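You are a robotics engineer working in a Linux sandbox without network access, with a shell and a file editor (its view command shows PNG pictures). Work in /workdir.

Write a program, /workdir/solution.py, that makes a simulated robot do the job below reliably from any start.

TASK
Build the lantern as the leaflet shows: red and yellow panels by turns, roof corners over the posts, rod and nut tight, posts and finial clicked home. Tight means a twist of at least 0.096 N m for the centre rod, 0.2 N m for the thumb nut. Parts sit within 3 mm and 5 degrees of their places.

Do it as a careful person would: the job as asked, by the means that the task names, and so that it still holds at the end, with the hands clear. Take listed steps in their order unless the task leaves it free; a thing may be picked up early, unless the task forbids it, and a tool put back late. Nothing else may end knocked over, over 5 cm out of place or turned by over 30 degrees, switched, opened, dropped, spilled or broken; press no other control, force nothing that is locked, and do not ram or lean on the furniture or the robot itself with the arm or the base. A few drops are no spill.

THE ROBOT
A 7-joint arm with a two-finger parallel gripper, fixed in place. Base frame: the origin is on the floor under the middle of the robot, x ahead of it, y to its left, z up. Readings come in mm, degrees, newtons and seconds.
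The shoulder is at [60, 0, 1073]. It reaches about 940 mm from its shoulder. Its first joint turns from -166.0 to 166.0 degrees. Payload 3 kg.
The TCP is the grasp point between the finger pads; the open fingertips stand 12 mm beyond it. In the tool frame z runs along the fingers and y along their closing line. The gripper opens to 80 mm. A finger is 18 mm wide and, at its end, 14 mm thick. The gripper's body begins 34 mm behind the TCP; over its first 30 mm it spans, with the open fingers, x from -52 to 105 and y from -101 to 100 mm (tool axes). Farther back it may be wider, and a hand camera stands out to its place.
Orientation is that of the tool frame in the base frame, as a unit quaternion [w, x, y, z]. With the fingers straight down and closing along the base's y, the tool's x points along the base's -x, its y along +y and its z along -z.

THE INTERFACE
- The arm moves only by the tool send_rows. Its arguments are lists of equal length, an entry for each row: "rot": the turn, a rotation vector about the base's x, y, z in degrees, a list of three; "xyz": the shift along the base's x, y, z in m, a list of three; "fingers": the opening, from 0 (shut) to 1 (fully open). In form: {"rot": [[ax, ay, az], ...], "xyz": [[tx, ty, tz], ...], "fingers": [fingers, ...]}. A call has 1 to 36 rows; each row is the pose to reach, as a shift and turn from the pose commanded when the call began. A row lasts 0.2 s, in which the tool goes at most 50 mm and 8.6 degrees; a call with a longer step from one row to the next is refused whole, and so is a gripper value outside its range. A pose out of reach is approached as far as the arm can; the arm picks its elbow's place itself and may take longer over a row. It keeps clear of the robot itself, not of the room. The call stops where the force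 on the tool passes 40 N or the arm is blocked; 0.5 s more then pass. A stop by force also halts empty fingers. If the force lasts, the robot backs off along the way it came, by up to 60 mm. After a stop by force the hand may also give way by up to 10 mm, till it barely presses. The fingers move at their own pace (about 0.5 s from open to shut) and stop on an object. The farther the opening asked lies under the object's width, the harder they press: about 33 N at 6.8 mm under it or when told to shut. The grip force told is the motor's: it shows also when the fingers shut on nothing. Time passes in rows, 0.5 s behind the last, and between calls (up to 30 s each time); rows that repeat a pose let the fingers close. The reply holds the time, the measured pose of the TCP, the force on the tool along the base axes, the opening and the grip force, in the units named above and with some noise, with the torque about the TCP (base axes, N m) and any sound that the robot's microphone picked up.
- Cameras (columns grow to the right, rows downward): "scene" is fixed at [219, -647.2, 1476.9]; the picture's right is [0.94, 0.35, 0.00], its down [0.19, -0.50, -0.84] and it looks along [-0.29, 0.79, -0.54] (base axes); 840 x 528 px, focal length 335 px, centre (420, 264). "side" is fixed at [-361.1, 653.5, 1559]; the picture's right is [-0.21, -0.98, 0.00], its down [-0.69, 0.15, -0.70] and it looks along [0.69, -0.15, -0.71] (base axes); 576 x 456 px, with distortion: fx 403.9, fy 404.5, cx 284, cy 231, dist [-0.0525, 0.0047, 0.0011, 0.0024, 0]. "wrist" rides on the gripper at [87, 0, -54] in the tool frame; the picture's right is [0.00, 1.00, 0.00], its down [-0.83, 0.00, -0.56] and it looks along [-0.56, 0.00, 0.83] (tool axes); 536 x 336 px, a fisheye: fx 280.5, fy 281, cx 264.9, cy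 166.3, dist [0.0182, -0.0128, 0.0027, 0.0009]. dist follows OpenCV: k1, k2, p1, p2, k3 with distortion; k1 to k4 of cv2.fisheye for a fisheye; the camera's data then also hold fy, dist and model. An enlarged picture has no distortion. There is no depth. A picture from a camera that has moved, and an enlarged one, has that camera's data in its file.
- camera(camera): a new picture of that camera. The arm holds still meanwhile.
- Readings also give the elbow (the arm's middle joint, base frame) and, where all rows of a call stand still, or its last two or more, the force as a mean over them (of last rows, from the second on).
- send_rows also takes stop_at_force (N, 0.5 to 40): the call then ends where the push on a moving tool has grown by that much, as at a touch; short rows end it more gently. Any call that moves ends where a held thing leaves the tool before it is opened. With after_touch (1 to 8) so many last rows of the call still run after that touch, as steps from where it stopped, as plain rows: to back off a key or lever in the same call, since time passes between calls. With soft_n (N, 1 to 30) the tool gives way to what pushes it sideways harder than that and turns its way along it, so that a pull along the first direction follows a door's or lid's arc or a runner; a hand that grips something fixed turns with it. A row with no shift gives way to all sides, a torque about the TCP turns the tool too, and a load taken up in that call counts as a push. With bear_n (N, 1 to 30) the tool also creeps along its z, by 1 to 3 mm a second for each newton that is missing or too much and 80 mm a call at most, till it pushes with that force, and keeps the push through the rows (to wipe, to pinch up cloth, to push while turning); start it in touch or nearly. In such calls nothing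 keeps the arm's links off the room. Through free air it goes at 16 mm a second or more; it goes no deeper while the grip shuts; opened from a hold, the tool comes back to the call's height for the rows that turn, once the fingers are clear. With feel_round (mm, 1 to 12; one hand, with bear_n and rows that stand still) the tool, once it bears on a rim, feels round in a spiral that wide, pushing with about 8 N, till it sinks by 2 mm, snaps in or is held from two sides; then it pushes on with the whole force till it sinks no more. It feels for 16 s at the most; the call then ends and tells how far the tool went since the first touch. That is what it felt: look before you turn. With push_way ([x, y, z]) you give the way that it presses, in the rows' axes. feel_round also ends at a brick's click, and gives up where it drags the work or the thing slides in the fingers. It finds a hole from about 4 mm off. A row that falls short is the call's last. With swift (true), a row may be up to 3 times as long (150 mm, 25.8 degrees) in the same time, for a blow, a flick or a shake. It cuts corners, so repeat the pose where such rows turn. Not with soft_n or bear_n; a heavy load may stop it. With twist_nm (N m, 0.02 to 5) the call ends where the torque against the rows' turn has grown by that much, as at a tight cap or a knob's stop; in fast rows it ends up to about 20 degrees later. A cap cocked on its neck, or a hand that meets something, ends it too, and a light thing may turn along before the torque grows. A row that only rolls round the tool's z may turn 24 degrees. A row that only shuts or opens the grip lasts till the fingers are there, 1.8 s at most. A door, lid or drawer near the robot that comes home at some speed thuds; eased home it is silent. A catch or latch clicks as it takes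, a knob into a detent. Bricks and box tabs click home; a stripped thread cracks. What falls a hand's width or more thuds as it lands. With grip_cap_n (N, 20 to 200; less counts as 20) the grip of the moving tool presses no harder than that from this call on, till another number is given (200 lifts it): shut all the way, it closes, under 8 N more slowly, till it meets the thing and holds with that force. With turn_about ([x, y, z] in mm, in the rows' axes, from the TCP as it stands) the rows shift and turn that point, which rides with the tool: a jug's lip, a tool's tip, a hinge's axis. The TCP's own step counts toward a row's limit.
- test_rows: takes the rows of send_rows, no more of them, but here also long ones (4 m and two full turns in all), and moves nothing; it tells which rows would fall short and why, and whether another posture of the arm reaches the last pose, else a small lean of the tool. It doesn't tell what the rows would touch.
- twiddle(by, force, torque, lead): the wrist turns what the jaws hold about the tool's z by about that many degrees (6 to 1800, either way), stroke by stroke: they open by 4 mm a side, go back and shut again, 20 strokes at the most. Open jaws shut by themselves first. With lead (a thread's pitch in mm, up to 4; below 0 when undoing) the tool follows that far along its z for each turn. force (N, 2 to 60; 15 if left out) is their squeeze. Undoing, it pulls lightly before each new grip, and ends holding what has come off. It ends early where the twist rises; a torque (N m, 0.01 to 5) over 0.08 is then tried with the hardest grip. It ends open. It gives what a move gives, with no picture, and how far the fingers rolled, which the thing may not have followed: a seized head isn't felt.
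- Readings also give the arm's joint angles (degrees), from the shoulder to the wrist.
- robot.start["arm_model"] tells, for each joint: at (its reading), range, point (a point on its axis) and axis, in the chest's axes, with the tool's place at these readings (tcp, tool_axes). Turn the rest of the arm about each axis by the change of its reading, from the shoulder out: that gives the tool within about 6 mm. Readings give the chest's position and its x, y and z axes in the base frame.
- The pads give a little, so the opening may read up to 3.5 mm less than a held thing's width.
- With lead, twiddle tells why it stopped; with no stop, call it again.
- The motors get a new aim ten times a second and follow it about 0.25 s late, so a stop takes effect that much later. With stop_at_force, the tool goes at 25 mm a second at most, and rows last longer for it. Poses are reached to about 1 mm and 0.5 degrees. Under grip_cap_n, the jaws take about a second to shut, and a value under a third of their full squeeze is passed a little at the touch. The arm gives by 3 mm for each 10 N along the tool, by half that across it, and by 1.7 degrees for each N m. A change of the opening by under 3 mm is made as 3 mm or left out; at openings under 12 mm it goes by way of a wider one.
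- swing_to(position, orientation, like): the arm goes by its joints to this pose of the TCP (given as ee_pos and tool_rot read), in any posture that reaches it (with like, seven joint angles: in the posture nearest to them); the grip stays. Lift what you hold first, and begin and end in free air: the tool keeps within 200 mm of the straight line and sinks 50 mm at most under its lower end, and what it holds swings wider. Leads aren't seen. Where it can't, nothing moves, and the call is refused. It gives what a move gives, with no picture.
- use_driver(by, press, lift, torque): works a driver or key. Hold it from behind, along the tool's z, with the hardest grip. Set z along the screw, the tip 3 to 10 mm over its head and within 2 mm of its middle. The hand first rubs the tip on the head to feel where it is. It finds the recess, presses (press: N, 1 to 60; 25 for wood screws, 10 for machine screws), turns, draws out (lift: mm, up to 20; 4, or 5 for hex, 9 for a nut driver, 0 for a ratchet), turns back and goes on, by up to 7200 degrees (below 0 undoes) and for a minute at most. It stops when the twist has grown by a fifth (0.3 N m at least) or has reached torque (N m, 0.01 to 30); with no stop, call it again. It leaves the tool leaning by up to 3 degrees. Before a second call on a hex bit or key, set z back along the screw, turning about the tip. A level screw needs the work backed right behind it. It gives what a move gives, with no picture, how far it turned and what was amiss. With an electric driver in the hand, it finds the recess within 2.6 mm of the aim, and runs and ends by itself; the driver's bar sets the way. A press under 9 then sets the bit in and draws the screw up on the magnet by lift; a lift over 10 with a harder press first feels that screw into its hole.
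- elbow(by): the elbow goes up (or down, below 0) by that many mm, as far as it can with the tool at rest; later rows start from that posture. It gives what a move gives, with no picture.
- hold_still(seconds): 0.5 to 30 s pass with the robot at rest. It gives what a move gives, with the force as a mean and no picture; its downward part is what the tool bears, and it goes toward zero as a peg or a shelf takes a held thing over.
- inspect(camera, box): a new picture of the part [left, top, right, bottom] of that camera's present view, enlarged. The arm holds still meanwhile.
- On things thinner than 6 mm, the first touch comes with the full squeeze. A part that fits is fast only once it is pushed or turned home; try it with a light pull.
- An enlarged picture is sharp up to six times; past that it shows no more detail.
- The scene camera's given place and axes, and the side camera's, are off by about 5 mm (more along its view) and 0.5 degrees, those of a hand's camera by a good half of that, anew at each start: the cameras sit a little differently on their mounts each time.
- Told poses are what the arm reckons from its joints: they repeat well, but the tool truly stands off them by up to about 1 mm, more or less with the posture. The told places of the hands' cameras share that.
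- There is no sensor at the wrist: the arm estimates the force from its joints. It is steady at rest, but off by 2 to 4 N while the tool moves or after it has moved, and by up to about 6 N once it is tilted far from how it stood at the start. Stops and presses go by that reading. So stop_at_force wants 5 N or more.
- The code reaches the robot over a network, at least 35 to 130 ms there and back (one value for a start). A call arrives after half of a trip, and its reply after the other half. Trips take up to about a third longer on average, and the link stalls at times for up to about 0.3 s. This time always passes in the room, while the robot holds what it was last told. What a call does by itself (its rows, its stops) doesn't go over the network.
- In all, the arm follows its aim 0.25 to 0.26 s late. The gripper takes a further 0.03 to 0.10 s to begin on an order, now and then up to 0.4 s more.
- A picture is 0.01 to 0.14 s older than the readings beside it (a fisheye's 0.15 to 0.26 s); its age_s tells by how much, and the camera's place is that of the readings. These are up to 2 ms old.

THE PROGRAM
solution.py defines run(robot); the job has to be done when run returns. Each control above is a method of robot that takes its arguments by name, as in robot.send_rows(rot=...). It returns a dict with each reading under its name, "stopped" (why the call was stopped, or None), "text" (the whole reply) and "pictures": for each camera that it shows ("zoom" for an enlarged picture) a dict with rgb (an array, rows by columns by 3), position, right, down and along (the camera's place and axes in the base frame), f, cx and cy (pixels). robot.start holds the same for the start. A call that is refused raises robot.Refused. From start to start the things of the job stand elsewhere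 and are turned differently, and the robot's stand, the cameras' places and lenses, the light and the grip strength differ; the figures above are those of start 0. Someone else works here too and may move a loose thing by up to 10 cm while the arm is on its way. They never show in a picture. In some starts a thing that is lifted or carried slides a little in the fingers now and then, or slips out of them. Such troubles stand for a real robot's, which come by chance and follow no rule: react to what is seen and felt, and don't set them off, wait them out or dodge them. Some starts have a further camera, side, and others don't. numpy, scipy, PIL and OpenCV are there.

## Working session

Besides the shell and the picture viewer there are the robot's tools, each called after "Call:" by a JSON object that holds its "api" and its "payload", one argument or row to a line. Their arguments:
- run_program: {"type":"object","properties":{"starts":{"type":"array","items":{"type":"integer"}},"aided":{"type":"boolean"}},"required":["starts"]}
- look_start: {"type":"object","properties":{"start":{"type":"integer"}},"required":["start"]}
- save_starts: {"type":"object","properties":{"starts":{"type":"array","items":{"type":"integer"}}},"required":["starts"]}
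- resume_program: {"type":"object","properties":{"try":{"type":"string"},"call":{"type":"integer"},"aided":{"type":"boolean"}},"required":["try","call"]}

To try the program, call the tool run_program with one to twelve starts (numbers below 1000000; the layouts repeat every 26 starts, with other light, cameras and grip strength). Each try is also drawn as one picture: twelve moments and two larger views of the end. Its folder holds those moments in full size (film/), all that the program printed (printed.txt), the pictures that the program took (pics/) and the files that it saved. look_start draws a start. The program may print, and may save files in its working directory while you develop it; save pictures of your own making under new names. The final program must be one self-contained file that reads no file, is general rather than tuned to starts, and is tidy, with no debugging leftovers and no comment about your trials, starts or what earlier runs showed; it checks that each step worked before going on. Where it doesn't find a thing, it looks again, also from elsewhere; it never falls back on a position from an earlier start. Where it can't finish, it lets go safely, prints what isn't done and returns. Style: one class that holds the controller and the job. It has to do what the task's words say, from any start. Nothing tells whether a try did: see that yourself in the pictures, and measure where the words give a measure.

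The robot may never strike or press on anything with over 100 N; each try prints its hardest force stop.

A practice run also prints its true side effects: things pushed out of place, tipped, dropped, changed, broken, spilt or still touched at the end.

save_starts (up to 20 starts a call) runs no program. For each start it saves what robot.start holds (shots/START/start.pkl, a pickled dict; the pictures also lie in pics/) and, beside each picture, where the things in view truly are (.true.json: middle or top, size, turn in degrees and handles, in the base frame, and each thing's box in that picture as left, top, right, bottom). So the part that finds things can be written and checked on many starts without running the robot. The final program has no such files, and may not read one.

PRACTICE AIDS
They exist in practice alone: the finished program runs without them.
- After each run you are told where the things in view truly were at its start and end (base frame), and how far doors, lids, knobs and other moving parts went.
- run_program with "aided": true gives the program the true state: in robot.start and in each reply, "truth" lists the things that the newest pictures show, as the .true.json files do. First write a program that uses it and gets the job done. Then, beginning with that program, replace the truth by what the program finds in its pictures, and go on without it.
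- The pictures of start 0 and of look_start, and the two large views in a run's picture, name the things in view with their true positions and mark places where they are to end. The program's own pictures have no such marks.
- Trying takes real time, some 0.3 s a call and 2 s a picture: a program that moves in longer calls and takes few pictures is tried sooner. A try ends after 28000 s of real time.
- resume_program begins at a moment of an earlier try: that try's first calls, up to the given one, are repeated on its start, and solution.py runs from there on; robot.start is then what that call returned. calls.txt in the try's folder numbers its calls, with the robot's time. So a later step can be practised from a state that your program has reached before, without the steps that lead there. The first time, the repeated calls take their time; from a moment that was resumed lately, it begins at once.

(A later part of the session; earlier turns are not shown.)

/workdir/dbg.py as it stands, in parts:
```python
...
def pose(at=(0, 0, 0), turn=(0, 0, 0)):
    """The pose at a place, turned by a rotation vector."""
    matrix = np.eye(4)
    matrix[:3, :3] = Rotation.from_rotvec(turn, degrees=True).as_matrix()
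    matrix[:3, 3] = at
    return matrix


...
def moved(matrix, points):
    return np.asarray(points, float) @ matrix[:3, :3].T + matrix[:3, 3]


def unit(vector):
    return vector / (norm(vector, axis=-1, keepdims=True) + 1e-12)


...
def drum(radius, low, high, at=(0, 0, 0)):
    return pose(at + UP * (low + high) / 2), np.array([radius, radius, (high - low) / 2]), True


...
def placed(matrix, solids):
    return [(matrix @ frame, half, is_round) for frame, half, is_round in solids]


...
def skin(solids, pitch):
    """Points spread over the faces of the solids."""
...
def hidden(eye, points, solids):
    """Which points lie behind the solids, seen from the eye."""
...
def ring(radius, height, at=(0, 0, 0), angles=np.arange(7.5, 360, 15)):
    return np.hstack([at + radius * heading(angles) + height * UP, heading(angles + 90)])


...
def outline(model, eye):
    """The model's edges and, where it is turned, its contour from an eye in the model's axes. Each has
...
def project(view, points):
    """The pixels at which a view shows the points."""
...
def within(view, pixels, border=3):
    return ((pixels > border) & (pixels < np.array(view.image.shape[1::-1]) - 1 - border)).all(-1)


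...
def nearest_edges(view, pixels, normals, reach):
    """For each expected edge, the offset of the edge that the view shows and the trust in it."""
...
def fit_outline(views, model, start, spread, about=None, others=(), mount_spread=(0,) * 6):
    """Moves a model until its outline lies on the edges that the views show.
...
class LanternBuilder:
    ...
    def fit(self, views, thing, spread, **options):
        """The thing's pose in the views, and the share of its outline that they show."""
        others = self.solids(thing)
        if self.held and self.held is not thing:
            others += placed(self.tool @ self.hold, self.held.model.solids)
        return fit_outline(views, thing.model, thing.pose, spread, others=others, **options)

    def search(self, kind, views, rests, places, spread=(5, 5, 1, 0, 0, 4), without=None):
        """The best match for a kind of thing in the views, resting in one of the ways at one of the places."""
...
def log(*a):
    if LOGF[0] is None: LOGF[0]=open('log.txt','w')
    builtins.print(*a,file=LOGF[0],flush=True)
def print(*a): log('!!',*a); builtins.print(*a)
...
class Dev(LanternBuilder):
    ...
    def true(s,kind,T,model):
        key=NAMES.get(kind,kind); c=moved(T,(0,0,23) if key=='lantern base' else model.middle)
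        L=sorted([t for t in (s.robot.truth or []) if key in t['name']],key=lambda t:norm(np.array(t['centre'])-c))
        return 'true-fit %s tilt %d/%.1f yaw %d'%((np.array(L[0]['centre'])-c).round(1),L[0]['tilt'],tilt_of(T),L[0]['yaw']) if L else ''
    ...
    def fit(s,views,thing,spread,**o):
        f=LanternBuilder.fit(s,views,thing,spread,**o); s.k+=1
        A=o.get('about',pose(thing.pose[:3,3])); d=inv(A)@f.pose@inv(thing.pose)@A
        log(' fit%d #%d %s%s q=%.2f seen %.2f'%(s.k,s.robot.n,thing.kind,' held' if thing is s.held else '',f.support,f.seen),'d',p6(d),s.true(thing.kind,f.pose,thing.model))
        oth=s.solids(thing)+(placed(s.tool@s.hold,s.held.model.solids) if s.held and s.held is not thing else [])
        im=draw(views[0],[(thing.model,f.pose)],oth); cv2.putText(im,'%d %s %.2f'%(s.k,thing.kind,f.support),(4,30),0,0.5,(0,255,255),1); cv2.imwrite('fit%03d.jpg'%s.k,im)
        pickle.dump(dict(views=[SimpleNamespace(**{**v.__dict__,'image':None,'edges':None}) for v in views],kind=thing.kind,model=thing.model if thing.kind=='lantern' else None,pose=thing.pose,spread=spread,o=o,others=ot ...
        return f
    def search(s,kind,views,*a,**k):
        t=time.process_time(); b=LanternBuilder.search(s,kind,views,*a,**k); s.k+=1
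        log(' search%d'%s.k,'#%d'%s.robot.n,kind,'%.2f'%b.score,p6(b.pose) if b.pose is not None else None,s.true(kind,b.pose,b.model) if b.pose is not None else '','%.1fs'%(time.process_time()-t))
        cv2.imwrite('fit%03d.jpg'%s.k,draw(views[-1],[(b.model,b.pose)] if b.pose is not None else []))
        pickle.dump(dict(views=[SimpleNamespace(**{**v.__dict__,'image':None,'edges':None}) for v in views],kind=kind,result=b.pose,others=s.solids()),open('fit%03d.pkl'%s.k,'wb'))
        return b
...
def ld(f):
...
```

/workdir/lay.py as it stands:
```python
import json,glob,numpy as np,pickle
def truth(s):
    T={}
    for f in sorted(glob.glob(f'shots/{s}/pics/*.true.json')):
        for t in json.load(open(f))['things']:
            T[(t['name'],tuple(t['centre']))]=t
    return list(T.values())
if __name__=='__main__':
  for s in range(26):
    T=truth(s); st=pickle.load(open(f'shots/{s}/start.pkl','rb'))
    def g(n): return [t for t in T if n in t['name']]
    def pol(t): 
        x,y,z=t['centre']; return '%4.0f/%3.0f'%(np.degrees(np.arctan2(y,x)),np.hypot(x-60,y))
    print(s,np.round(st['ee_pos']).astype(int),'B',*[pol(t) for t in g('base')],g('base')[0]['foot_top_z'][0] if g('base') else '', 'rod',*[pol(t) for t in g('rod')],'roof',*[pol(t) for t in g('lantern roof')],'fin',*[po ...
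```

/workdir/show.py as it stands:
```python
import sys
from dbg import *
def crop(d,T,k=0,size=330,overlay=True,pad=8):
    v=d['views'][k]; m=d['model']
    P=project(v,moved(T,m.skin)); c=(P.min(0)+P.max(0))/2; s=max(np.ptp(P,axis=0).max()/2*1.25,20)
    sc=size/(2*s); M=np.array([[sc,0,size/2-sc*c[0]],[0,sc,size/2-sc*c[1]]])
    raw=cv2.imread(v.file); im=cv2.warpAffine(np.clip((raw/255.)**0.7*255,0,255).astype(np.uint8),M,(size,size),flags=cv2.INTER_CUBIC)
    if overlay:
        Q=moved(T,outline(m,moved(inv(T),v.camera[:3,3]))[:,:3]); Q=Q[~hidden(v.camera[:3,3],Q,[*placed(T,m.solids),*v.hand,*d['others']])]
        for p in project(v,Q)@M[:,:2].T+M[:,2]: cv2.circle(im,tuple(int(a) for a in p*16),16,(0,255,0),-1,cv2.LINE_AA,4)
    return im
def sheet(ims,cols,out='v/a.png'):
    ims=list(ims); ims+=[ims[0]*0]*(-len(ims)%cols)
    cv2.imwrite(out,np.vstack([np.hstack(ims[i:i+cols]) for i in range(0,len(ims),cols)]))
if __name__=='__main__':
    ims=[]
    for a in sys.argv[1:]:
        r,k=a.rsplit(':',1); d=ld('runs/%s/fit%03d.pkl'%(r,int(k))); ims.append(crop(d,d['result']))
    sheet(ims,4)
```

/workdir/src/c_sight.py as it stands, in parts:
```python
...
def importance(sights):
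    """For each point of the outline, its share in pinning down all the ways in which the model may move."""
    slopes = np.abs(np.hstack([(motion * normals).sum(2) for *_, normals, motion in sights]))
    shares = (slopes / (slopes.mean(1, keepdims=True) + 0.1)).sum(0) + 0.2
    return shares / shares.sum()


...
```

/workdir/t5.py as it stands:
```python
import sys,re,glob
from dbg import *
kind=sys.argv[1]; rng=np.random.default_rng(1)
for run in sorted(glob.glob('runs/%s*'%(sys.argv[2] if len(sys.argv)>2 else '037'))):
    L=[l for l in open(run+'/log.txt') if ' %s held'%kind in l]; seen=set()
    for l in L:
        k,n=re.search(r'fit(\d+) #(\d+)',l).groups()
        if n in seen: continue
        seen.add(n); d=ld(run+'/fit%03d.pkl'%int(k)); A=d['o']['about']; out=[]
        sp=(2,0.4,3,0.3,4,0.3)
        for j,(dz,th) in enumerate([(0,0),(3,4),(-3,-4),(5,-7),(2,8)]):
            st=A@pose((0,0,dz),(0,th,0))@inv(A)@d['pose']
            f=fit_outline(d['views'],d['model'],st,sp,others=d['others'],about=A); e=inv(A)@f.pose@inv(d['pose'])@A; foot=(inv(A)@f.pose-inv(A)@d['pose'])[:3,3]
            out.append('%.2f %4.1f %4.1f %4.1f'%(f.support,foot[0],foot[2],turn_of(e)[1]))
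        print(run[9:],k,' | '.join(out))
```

```bash
cd /workdir && grep -h -E "rod held" runs/037_start{1,3,11,20}/log.txt | sed 's/true-fit.*tilt/tilt/; s/ held//; s/seen //' | cut -c1-100; python3 - <<'E'
from show import *
ims=[]
for r,k in (('037_start11',27),('037_start20',27),('037_start11',17),('037_start20',17)):
    d=ld('runs/%s/fit%03d.pkl'%(r,k)); m=d['model']; print(d['kind']); H=m.skin[:,2].max()
    top=SimpleNamespace(**{**vars(m),'skin':m.skin[m.skin[:,2]>H-18]*(1.2,1.2,1)})
    foot=SimpleNamespace(**{**vars(m),'skin':m.skin[m.skin[:,2]<(20 if H<150 else 125)]*(1.3,1.3,1)})
    ims+= [crop({**d,'model':top},d['result']),crop({**d,'model':foot},d['result'])]
sheet(ims,4)
E
```

```text
 fit14 #42 rod q=0.80 0.87 d [-0.0 0.5 0.1 | 0.1 -0.0 0.0] tilt 15/15.2 yaw -6
 fit15 #42 rod q=0.78 0.87 d [-2.2 0.5 0.8 | 0.1 -0.7 0.0] tilt 15/14.5 yaw -6
 fit14 #39 rod q=0.71 0.87 d [-0.0 -0.3 0.1 | -0.2 -0.0 0.0] tilt 15/14.7 yaw -8
 fit15 #39 rod q=0.77 0.87 d [-1.4 -0.4 0.5 | -0.2 -1.8 -0.0] tilt 15/12.9 yaw -8
 fit14 #38 rod q=0.76 0.87 d [-0.0 0.1 -0.0 | 0.1 -0.0 -0.0] tilt 15/14.9 yaw -5
 fit15 #38 rod q=0.79 0.87 d [-1.2 0.1 0.3 | 0.2 -1.5 0.0] tilt 15/13.4 yaw -5
 fit14 #38 rod q=0.80 0.87 d [-0.0 -0.1 0.6 | -0.3 -0.0 -0.0] tilt 15/14.8 yaw -47
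 fit15 #38 rod q=0.86 0.87 d [-1.3 -0.1 1.1 | -0.3 -1.1 -0.0] tilt 15/13.7 yaw -47
post
post
lantern
lantern
```

View /workdir/v/a.png

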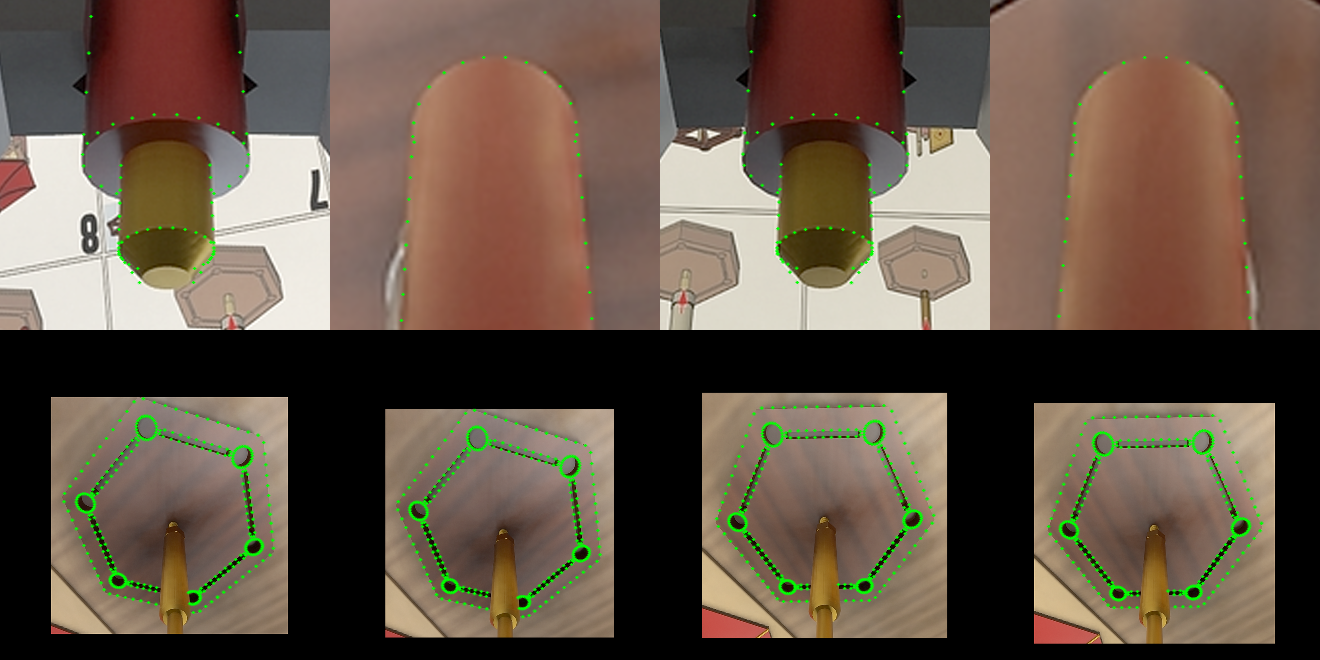

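```bash
cd /workdir && python3 - <<'E'
from show import *
ims=[]
for r,k in (('037_start11',14),('037_start20',14),('037_start3',14)):
    d=ld('runs/%s/fit%03d.pkl'%(r,k)); m=d['model']; print(d['kind']); H=m.skin[:,2].max()
    sub=lambda a,b,s:{**d,'model':SimpleNamespace(**{**vars(m),'skin':m.skin[(m.skin[:,2]>=a)&(m.skin[:,2]<=b)]*(s,s,1)})}
    ims+= [crop(sub(172,200,1.2),d['result']),crop(sub(95,125,1.2),d['result']),crop(sub(0,25,1.2),d['result']),crop(sub(0,25,1.2),d['result'],overlay=False)]
sheet(ims,4)
E
grep -h "rod" runs/037_start11/log.txt | head -5 | cut -c1-150;  python3 -c "
import json
T=json.load(open('shots/0/pics/000_scene.true.json')); T=T if isinstance(T,list) else T['things']
print({t['name']:t.get('size') for t in T})" 2>&1 | cut -c1-600
```

```text
rod
rod
rod
 search9 #23 rod 0.78 [238.2 689.0 748.2 | 0.0 0.0 0.0] true-fit [-2.2 -2.  -0.2] tilt 0/0.0 yaw 45 2.4s
cast [-0.05 -0.06] ['base', 'leaflet', 'roof', 'frame', 'post', 'post', 'post', 'post', 'post', 'post', 'yellow panel', 'yellow panel', 'yellow panel'
--- step 1 rod at [0.0 0.0 34.0 | 0.0 0.0 0.0]
 plan rod pick [-0.  0. 14.] 627 put [ -0.   0. 152.] 564 tests 7 0.4s
 fit13 #32 rod q=0.86 seen 0.64 d [-1.7 -0.9 -0.0 | 0.2 -0.1 0.0] true-fit [-0.3 -0.7 -0.1] tilt 0/0.2 yaw 45
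{'lantern base': [196.0, 170.0, 46.0], 'red panel': [56.0, 4.0, 132.0], 'yellow panel': [56.0, 4.0, 132.0], 'tube lamp': [38.0, 38.0, 75.0], 'spoked top frame': [180.0, 159.0, 10.0], 'lantern roof': [208.0, 180.0, 48.0], 'centre rod': [17.0, 17.0, 200.0], 'thumb nut': [30.0, 30.0, 13.0], 'roof finial': [23.0, 23.0, 33.0], 'corner post': [15.0, 15.0, 144.0]}
```

View /workdir/v/a.png

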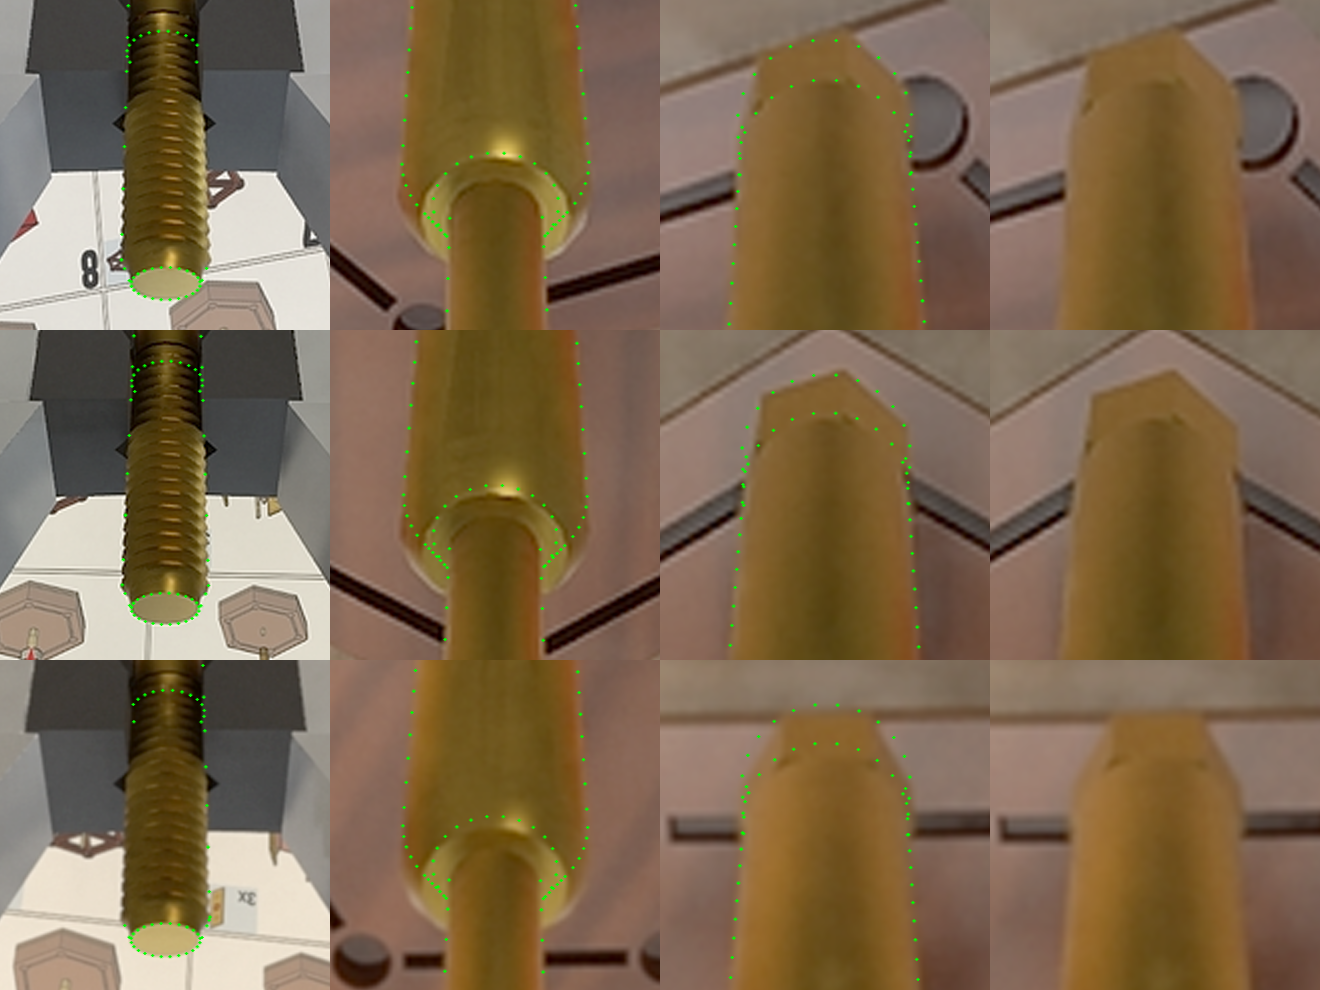

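```bash
cd /workdir && cat > prof.py <<'E'
import sys,re,glob
from dbg import *
def light(profile,rims,edges=()):
    spans=[(r0,h0,r1,h1,np.zeros(3)) for (r0,h0),(r1,h1) in zip(profile,profile[1:]) if h1-h0>=0.8]
    return SimpleNamespace(spans=spans,solids=[drum(min(r0,r1),h0,h1) for r0,h0,r1,h1,_ in spans],edges=np.vstack([*edges,*(ring(*profile[k]) for k in rims)]))
def merit(m,d,T,sig=1.0):
    tot=[]
    for v in d['views']:
        eye=v.camera[:3,3]; E=outline(m,moved(inv(T),eye)); P=moved(T,E[:,:3]); k=within(v,project(v,P))&~hidden(eye,P,[*placed(T,m.solids),*v.hand,*d['others']]); E=E[k]
        p=project(v,moved(T,E[:,:3])); n=unit(project(v,moved(T,E[:,:3]+.2*E[:,3:6]))-p)[:,::-1]*(-1,1)
        miss,tr=nearest_edges(v,p,n,4); tot.append(tr*np.exp(-miss**2/2/sig**2))
    return np.hstack(tot).mean()
def tune(make,x,D,spread,rounds=3,steps=(-1.2,-.8,-.4,-.2,0,.2,.4,.8,1.2),sig=1.0,key='pose'):
    x=np.array(x,float)
    for it in range(rounds):
        T=[fit_outline(d['views'],make(x),d[key],spread,others=d['others'],about=d['o'].get('about')).pose for d in D]
        for _ in range(2):
          for i in range(len(x)):
            c=[np.mean([merit(make(x+s*np.eye(len(x))[i]),d,t,sig) for d,t in zip(D,T)]) for s in steps]; x[i]+=steps[int(np.argmax(c))]
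        print(x.round(1),'%.3f'%max(c),flush=True)
    return x
def held(kind,skip=()):
    D=[]
    for run in sorted(glob.glob('runs/037*')):
        seen=set()
        for l in open(run+'/log.txt'):
            if ' %s held'%kind in l:
                k,n=re.search(r'fit(\d+) #(\d+)',l).groups()
                if n not in seen and (run[-1],int(k)) not in skip: D.append(ld(run+'/fit%03d.pkl'%int(k)))
                seen.add(n)
    return D
print=builtins.print
E
cat > p1.py <<'E'
from prof import *
if sys.argv[1]=='post':
    D=held('post',[('1',63),('1',67)])[::2]
    mk=lambda x:light([(x[0],x[1]),(x[0],x[2]),(x[3],x[2]),(x[3],x[4]),(x[5],x[6])],[0,1,2,3,4])
    tune(mk,[7.4,2,135,3.9,141.5,2,144.5],D,(0.05,0.5,0.2,0.3,0.02,0.02))
    D=held('rod')
    mk=lambda x:light([(x[0],10),(x[0],x[1]),(x[2],x[3]),(x[4],x[3]),(x[4],x[5]),(x[6],x[7])],[1,2,5],[ring(x[8],0)])
    tune(mk,[7.8,107.5,5.2,114,3.8,198,3.2,200,8],D,(0.05,0.5,0.2,0.3,0.02,0.02))
else:
    D=[ld('runs/037_start%s/fit%03d.pkl'%a) for a in (('3',127),('3',141),('3',145),('11',124),('11',125),('11',126),('11',130))]
    for d in D: d['o']={'about':pose(moved(d['result'],(0,0,18)))}
    mk=lambda x:light([(x[0],0),(x[0],x[1]),(x[2],x[3]),(x[4],x[5]),(x[6],x[7]),(x[8],x[9]),(x[10],33)],[0,1,6])
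    tune(mk,[9,10,6,13,10,17,11.5,22,10.2,26.5,3.7],D,(.5,.5,.5,2,2,2),rounds=4,sig=2,key='result')
E
export OMP_NUM_THREADS=1; (python3 p1.py post > v/o1 2>&1 &) ; time python3 p1.py fin; sleep 20; cat v/o1
```

```text
[ 9.   9.8  6.  13.  10.  17.2 11.7 20.  10.4 26.5  3.9] 0.787
[ 9.   9.8  6.  13.  10.  17.2 11.5 19.8 10.6 26.5  3.9] 0.849
[ 9.   9.8  6.  13.  10.  17.2 11.5 20.  10.6 26.5  3.9] 0.851
[ 9.   9.8  6.2 13.  10.  17.2 11.5 19.6 10.6 26.5  3.9] 0.857
[  7.4   2.4 135.    3.9 142.1   1.  144.7] 0.642
[  7.4   2.4 135.    3.9 142.1  -0.2 144.9] 0.729
[  7.4   2.6 135.    3.9 142.1   0.  144.9] 0.758
[  8.  109.5   6.  115.2   3.8 197.8   3.  200.    8. ] 0.745
[  8.  109.5   6.  115.2   3.8 197.8   3.  200.    8. ] 0.758
[  8.  109.5   6.  115.2   3.8 197.8   3.  200.    8. ] 0.758
real	0m41.076s
user	0m40.455s
sys	0m0.232s
```

```bash
cd /workdir && python3 -c "
from lay import truth
for k in (0,1,3):
  print([(t['name'][:8],t['centre'][2]) for t in truth(k)])
"; grep -E "lows|fit.* post q" runs/037_start11/log.txt | sed -n 3,14p | cut -c1-130
```

```text
[('lantern ', 763.0), ('red pane', 814.0), ('yellow p', 814.0), ('red pane', 814.0), ('yellow p', 814.0), ('red pane', 814.0), ('yellow p', 814.0), ('tube lam', 785.0), ('spoked t', 760.0), ('lantern ', 772.0), ('centre r', 848.0), ('thumb nu', 754.0), ('roof fin', 759.0), ('corner p', 820.0), ('corner p', 820.0), ('corner p', 820.0)]
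[('lantern ', 763.0), ('red pane', 814.0), ('yellow p', 814.0), ('red pane', 814.0), ('yellow p', 814.0), ('red pane', 814.0), ('yellow p', 814.0), ('tube lam', 785.0), ('spoked t', 760.0), ('lantern ', 772.0), ('centre r', 848.0), ('thumb nu', 754.0), ('roof fin', 759.0), ('corner p', 820.0), ('corner p', 820.0), ('corner p', 820.0)]
[('lantern ', 763.0), ('red pane', 814.0), ('yellow p', 814.0), ('red pane', 814.0), ('yellow p', 814.0), ('red pane', 814.0), ('yellow p', 814.0), ('tube lam', 785.0), ('spoked t', 760.0), ('lantern ', 772.0), ('centre r', 848.0), ('thumb nu', 754.0), ('roof fin', 764.0), ('corner p', 820.0), ('corner p', 820.0), ('corner p', 820.0)]
 fit25 #109 post q=0.80 seen 0.78 d [-1.6 0.7 0.1 | -0.5 -0.1 -0.0] true-fit [-106.5  106.     0.7] tilt 0/0.5 yaw 45
 lows -6.0>1.1 -9.0>1.0 -12.0>0.9 -15.0>-0.1 -0.1>-0.2
 fit30 #132 post q=0.76 seen 0.79 d [-0.1 0.2 0.3 | -0.1 -0.1 -0.0] true-fit [-257.9  227.9   -8.3] tilt 0/0.1 yaw 45
 fit31 #135 post q=0.83 seen 0.78 d [-1.6 0.9 0.1 | -0.5 -0.1 -0.0] true-fit [-71.1  70.6   0.7] tilt 0/0.5 yaw 45
 lows -6.0>0.8 -9.0>1.0 -12.0>-0.3 -0.3>-0.2
 fit36 #157 post q=0.73 seen 0.78 d [0.2 0.1 0.1 | -0.1 0.0 0.0] true-fit [-191.9  186.7   -8.3] tilt 0/0.1 yaw 45
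 fit37 #160 post q=0.87 seen 0.78 d [-1.7 0.8 0.1 | -0.5 -0.1 -0.0] true-fit [-35.6  35.4   0.7] tilt 0/0.5 yaw 45
 lows -6.0>0.2 0.2>0.2
 fit42 #181 post q=0.81 seen 0.79 d [-0.1 0.0 0.2 | -0.1 -0.1 -0.0] true-fit [-255.   306.    -8.1] tilt 0/0.1 yaw 45
 fit43 #184 post q=0.86 seen 0.78 d [-1.7 0.6 0.1 | -0.4 -0.1 -0.0] true-fit [-0.2  0.2  0.7] tilt 0/0.4 yaw 45
 lows -6.0>0.8 -9.0>0.5 -12.0>0.4 -15.0>-0.5 -0.5>-0.2
 fit48 #207 post q=0.84 seen 0.79 d [0.1 0.1 0.0 | -0.1 -0.1 -0.0] true-fit [ 0.2  0.7 -0.3] tilt 0/0.1 yaw 58
```

```bash
cd /workdir && ./sm 037; for s in 3 11 20; do ./lg 037_start$s 2 2 | grep -v -E "search|plan|picked" | cut -c1-135;  ./lg 037_start$s 15 16 | grep -v -E "search|plan|picked|test_rows" | grep -v "roof held" | cut -c1-135 | head -16; done
```

```text
037_start1 |1ro|2la <lamp is not where it was.>|3po|4po t3|5po|6po|7po|8po NOENTRY <post does not go in.> t10 <post did not click.> t10 <post did not click.> <post did not click.> <click")> call 473 real 1341 s sim 878.4
037_start11 |1ro t3|2la|3po|4po|5po|6po|7po|8po|9re|10re|11re t2|12ye|13ye FORCE#372 <arm did not get through.>|14ye t3|15fr t2|16ro|17nu t3|18fi <DONE> call 582 real 2491 s sim 1322.1
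037_start20 |1ro t5|2la|3po|4po|5po|6po|7po|8po t3|9re|10re|11re|12ye|13ye|14ye|15fr|16ro SLIP#462 <roof is not in the fingers.> <RuntimeError: the roof is not in the fingers> call 462 real 1406 s sim 878.6
037_start3 |1ro|2la|3po|4po|5po|6po|7po|8po|9re|10re t3|11re <lantern is not where it was.>|12ye|13ye <DOUBT yellow panel>|14ye|15fr|16ro|17nu|18fi <finial is not where it was.> <finial is not where it was.> <finial is not where it was.> <finial did not click.> <finial has shifted in the fingers.> <finial has shifted in the fingers.> <finial has shifted in the fingers.> <ror: the finial has shifted in the fingers> call 589 real 2427 s sim 1311.0
--- step 2 lamp at [0 0 34.0 | 0 0 0]
 fit20 #72 lamp q=0.76 seen 0.74 d [0.6 -0.8 0.3 | 0 0 0] true-fit [-0.8 0.3 -0.5] tilt 0/0.0 yaw 66
 fit21 #78 lamp held q=0.83 seen 0.61 d [0 -0.4 -0.3 | 0.1 0 -0.1] true-fit [ 0.2 0.6 -0.5] tilt 71/69.8 yaw 119
 fit22 #78 lamp held q=0.93 seen 0.61 d [-0.4 -0.3 0 | 0.1 0.9 -0.1] true-fit [ 0.2 0.5 -0.5] tilt 71/70.7 yaw 119
 fit23 #79 lantern q=0.94 seen 0.11 d [-0.8 0.4 0 | 0 0 -0.2] true-fit [ 0.6 -1.6 -0.4] tilt 0/0.0 yaw -156
 entered #86 gate 194 at [0. 0.] calls 6 191.0>191.0
 entered #92 gate 103 at [0. 0.] calls 6 100.0>100.8
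 lows 4.0>4.6 -3.5>0.1 0.1>0.2
 fit24 #98 lamp q=0.80 seen 0.64 d [1.0 -0.6 -0.2 | 0 -0.2 0] true-fit [-1.3 0.1 -0.5] tilt 0/0.2 yaw 106
--- step 15 frame at [0 0 150.4 | 0 0 0]
 fit102 #410 frame q=0.87 seen 0.83 d [0.8 -0.1 -0.2 | 0 0 0] true-fit [-0.6 -0.2 -0.1] tilt 0/0.0 yaw -45
 fit103 #416 frame held q=0.83 seen 0.77 d [0.1 -0.3 0.2 | 0 0 -0.1] true-fit [-0.4 0.6 0.2] tilt 15/14.9 yaw -66
 fit104 #416 frame held q=0.86 seen 0.77 d [0.4 -0.3 0.1 | -0.1 -0.2 -0.2] true-fit [-0.3 0.8 0.1] tilt 15/14.7 yaw -66
 fit105 #417 lantern q=0.86 seen 0.30 d [-0.7 -0.2 0.4 | 0 0 0] true-fit [ 1.1 0.3 -1. ] tilt 0/0.0 yaw -156
 entered #423 gate 80 at [0. 0.] calls 5 77.0>77.1
 entered #429 gate 6 at [0. 0.] calls 6 3.0>5.8
 lows 4.0>5.9 -3.5>-0.2 -0.2>-0.2
 fit106 #435 frame q=0.88 seen 0.73 d [0.8 0.2 -0.6 | -0.2 0 0.2] true-fit [-0.7 0.1 0.2] tilt 0/0.2 yaw -36
--- step 16 roof at [0 0 160.7 | 0 0 0]
 fit108 #442 roof q=0.92 seen 0.98 d [0.3 0.3 -0.1 | 0 0 0] true-fit [-0.2 -0.7 -0.4] tilt 0/0.0 yaw -121
 fit115 #449 lantern q=0.89 seen 0.55 d [-0.4 2.3 -0.3 | 0 0 0.2] true-fit [ 1.5 -2.1 -0.8] tilt 0/0.0 yaw -156
 entered #458 gate 35.5 at [0. 0.] calls 6 32.5>34.1
 entered #464 gate 12.5 at [0. 0.] calls 6 9.5>11.4
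 lows 4.0>5.1 -3.5>-0.1 -0.1>0.1
 fit116 #470 roof q=0.88 seen 0.91 d [0.7 -0.6 -0.2 | 0.2 -0.1 0.2] true-fit [-0.2 -0.4 -0.2] tilt 0/0.2 yaw -155
--- step 2 lamp at [0 0 34.0 | 0 0 0]
 fit20 #84 lamp q=0.79 seen 0.69 d [-0.7 0.7 -0.1 | 0 0 0] true-fit [ 0.7 0.1 -0.7] tilt 0/0.0 yaw -43
 fit21 #90 lamp held q=0.51 seen 0.53 d [0 -0.2 0 | 0 0 0] true-fit [ 0.4 1.1 -2.3] tilt 70/70.0 yaw -41
 fit22 #90 lamp held q=0.97 seen 0.53 d [-1.0 0.1 2.1 | 0 0.4 0] true-fit [ 0.4 0.6 -0.1] tilt 70/70.4 yaw -41
 fit23 #91 lantern q=0.89 seen 08 d [0.4 -0.5 0.1 | 0 0 -0.1] true-fit [-0.8 0.6 0.1] tilt 0/0.0 yaw 148
 entered #96 gate 194 at [0. 0.] calls 4 191.0>191.3
 entered #99 gate 103 at [0. 0.] calls 3 100.0>99.9
 lows 4.0>4.0 -3.5>0.1 0.1>0.2
 fit24 #105 lamp q=0.77 seen 0.63 d [0 1.0 -0.1 | -0.1 0.1 0] true-fit [ 0.1 -0.5 -0. ] tilt 0/0.2 yaw -9
--- step 15 frame at [0 0 150.4 | 0 0 0]
 fit101 #437 frame q=0.95 seen 0.83 d [-0.6 0.5 -0.2 | 0 0 0] true-fit [ 0. -0.4 0.1] tilt 0/0.0 yaw -43
 fit102 #443 frame held q=0.78 seen 0.76 d [-0.1 0 -0.4 | -0.1 0 0.3] true-fit [ 0.1 0.5 -0.7] tilt 15/14.9 yaw -20
 fit103 #443 frame held q=0.83 seen 0.76 d [-0.3 0 -0.3 | -0.1 0 0.3] true-fit [-0.1 0.3 -0.5] tilt 15/14.9 yaw -20
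 fit104 #444 lantern q=0.85 seen 0.47 d [0.8 1.0 0.1 | 0 0 0] true-fit [-1.1 0.4 -0.1] tilt 0/0.0 yaw 148
 entered #451 gate 80 at [0. 0.] calls 6 77.0>75.9
 entered #460 gate 6 at [1.5 0. ] calls 9 3.0>6.2 3.0>2.8
 lows 4.0>2.8 -3.5>0.3 0.3>0.3
 fit105 #466 frame q=0.93 seen 0.73 d [-0.3 -1.0 0 | -0.2 0 0] true-fit [0.3 0.5 0.4] tilt 0/0.2 yaw 28
--- step 16 roof at [0 0 160.7 | 0 0 0]
 fit107 #473 roof q=0.95 seen 0.87 d [-0.2 -0.2 -0.1 | 0 0 0] true-fit [-0.7 0.3 0.2] tilt 0/0.0 yaw -45
 fit114 #480 lantern q=0.82 seen 0.54 d [0.2 -2.6 0.4 | 0 0 0] true-fit [-1.2 3. -0.5] tilt 0/0.0 yaw 148
 entered #487 gate 35.5 at [0. 0.] calls 6 32.5>33.8
 entered #493 gate 12.5 at [0. 0.] calls 6 9.5>10.6
 lows 4.0>5.2 -3.5>0.1 0.1>0.2
 fit115 #499 roof q=0.96 seen 0.91 d [-0.2 1.0 -0.3 | 0.1 -0.1 -0.2] true-fit [-0. 0.1 0.1] tilt 0/0.1 yaw -92
--- step 2 lamp at [0 0 34.0 | 0 0 0]
 fit20 #92 lamp q=0.58 seen 0.68 d [0.1 1.6 -0.1 | 0 0 0] true-fit [ 0.6 0.1 -1.1] tilt 0/0.0 yaw 0
 fit21 #98 lamp held q=0.54 seen 0.53 d [0 0 -0.1 | 0 0 0.1] true-fit [-1. 1.5 -0.7] tilt 70/70.0 yaw -63
 fit22 #98 lamp held q=0.95 seen 0.53 d [1.4 -0.1 1.1 | -0.1 0.3 0.1] true-fit [0.7 1.5 0.1] tilt 70/70.2 yaw -63
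 fit23 #99 lantern q=0.87 seen 04 d [0.3 -0.4 0 | 0 0 0.1] true-fit [-0. 3.5 0.4] tilt 0/0.0 yaw -3
 entered #103 gate 194 at [0. 0.] calls 3 191.0>191.0
 entered #109 gate 103 at [0. 0.] calls 6 100.0>100.2
 lows 4.0>4.9 -3.5>1.0 1.0>1.0
 fit24 #115 lamp q=0.66 seen 0.55 d [0 1.2 1.0 | -0.1 0.1 0] true-fit [-0.1 1.3 -0.8] tilt 0/0.1 yaw -9
--- step 15 frame at [0 0 150.4 | 0 0 0]
 fit98 #426 frame q=0.89 seen 0.83 d [0.1 0.4 -0.3 | 0 0 0] true-fit [0.7 1.5 0.2] tilt 0/0.0 yaw -89
 fit99 #432 frame held q=0.82 seen 0.74 d [0 -0.1 0.3 | -0.1 0 0.3] true-fit [ 0.6 0.1 -0.2] tilt 15/15.2 yaw -64
 fit100 #432 frame held q=0.86 seen 0.74 d [0 -0.1 0.1 | 0 -0.3 0.3] true-fit [ 0.6 0.1 -0.2] tilt 15/14.9 yaw -64
 fit101 #433 lantern q=0.85 seen 0.39 d [1.4 0.1 -0.1 | 0 0 0.1] true-fit [-1.3 1.3 0.2] tilt 0/0.0 yaw -3
 entered #440 gate 80 at [0. 0.] calls 6 77.0>77.2
 entered #445 gate 6 at [0. 0.] calls 5 3.0>5.4
 lows 4.0>4.0 -3.5>0.7 0.7>0.6
 fit102 #451 frame q=0.88 seen 0.71 d [-0.1 0.1 0.4 | 0 0.1 0] true-fit [-0.2 1.2 0.4] tilt 0/0.1 yaw -63
--- step 16 roof at [0 0 160.7 | 0 0 0]
 fit104 #458 roof q=0.92 seen 0.92 d [-0.4 0.2 -0.3 | 0 0 0.1] true-fit [0. 1.6 0.3] tilt 0/0.0 yaw -87
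 #462 send_rows {}: stopped in row 4: the held thing left the tool; the commanded pose is now the measured one
!! Trying again, as the roof is not in the fingers.
!! RuntimeError: the roof is not in the fingers

During handling of the above exception, another exception occurred:/workdir/./sm:16: SyntaxWarning: invalid escape sequence '\w'
  elif 'heard' in l and 'snap' not in l: out.append(l.split()[0]+re.search('heard: \w+',l).group(0))
```

```bash
cd /workdir && diff -rq src src_old; sed -i "s/re.search('heard: /re.search(r'heard: /" sm
grep -n "importance" src/c_sight.py | head; python3 - <<'E'
import pickle
d=pickle.load(open('/workdir/shots/0/start.pkl','rb')); print(list(d.keys()))
E
grep -h -A3 "SLIP\|left the tool" runs/037_start20/log.txt | head -3 | cut -c1-200; sed -n '/^459 /,/^463 /p' runs/037_start20/trace.txt | cut -c1-120
```

```text
Files src/b_shapes.py and src_old/b_shapes.py differ
Files src/c_sight.py and src_old/c_sight.py differ
99:def importance(sights):
112:    shares = np.split(importance(sights)[:, None], np.cumsum([len(sight[1]) for sight in sights]))
181:        return move, importance(sights) @ ((np.abs(miss - step @ slopes) < 1.2) & (trust > 0.3))
['stopped', 'text', 't', 'ee_pos', 'tool_rot', 'ft_force', 'torque', 'gripper_width', 'grip_force', 'joint angles', 'elbow', 'chest position', 'chest axes', 'pictures', 'arm_model']
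   #462 send_rows {}: stopped in row 4: the held thing left the tool; the commanded pose is now the measured one
!! Trying again, as the roof is not in the fingers.
!! RuntimeError: the roof is not in the fingers
459 send_rows t873.7 [646.9, 197.0, 823.1] w48.2 g0 F[2.5, -0.6, 1.5] 
460 send_rows t875.7 [647.3, 196.9, 793.7] w48.2 g0 F[1.4, 0.4, 1.3] {'stop_at_force': 12}
461 send_rows t877.2 [647.2, 196.8, 793.8] w30.2 g32 F[1.2, 0.3, 1.4] 
462 send_rows t878.6 [646.7, 196.9, 823.1] w20.5 g0 F[0.7, -0.3, 0.7] 
```

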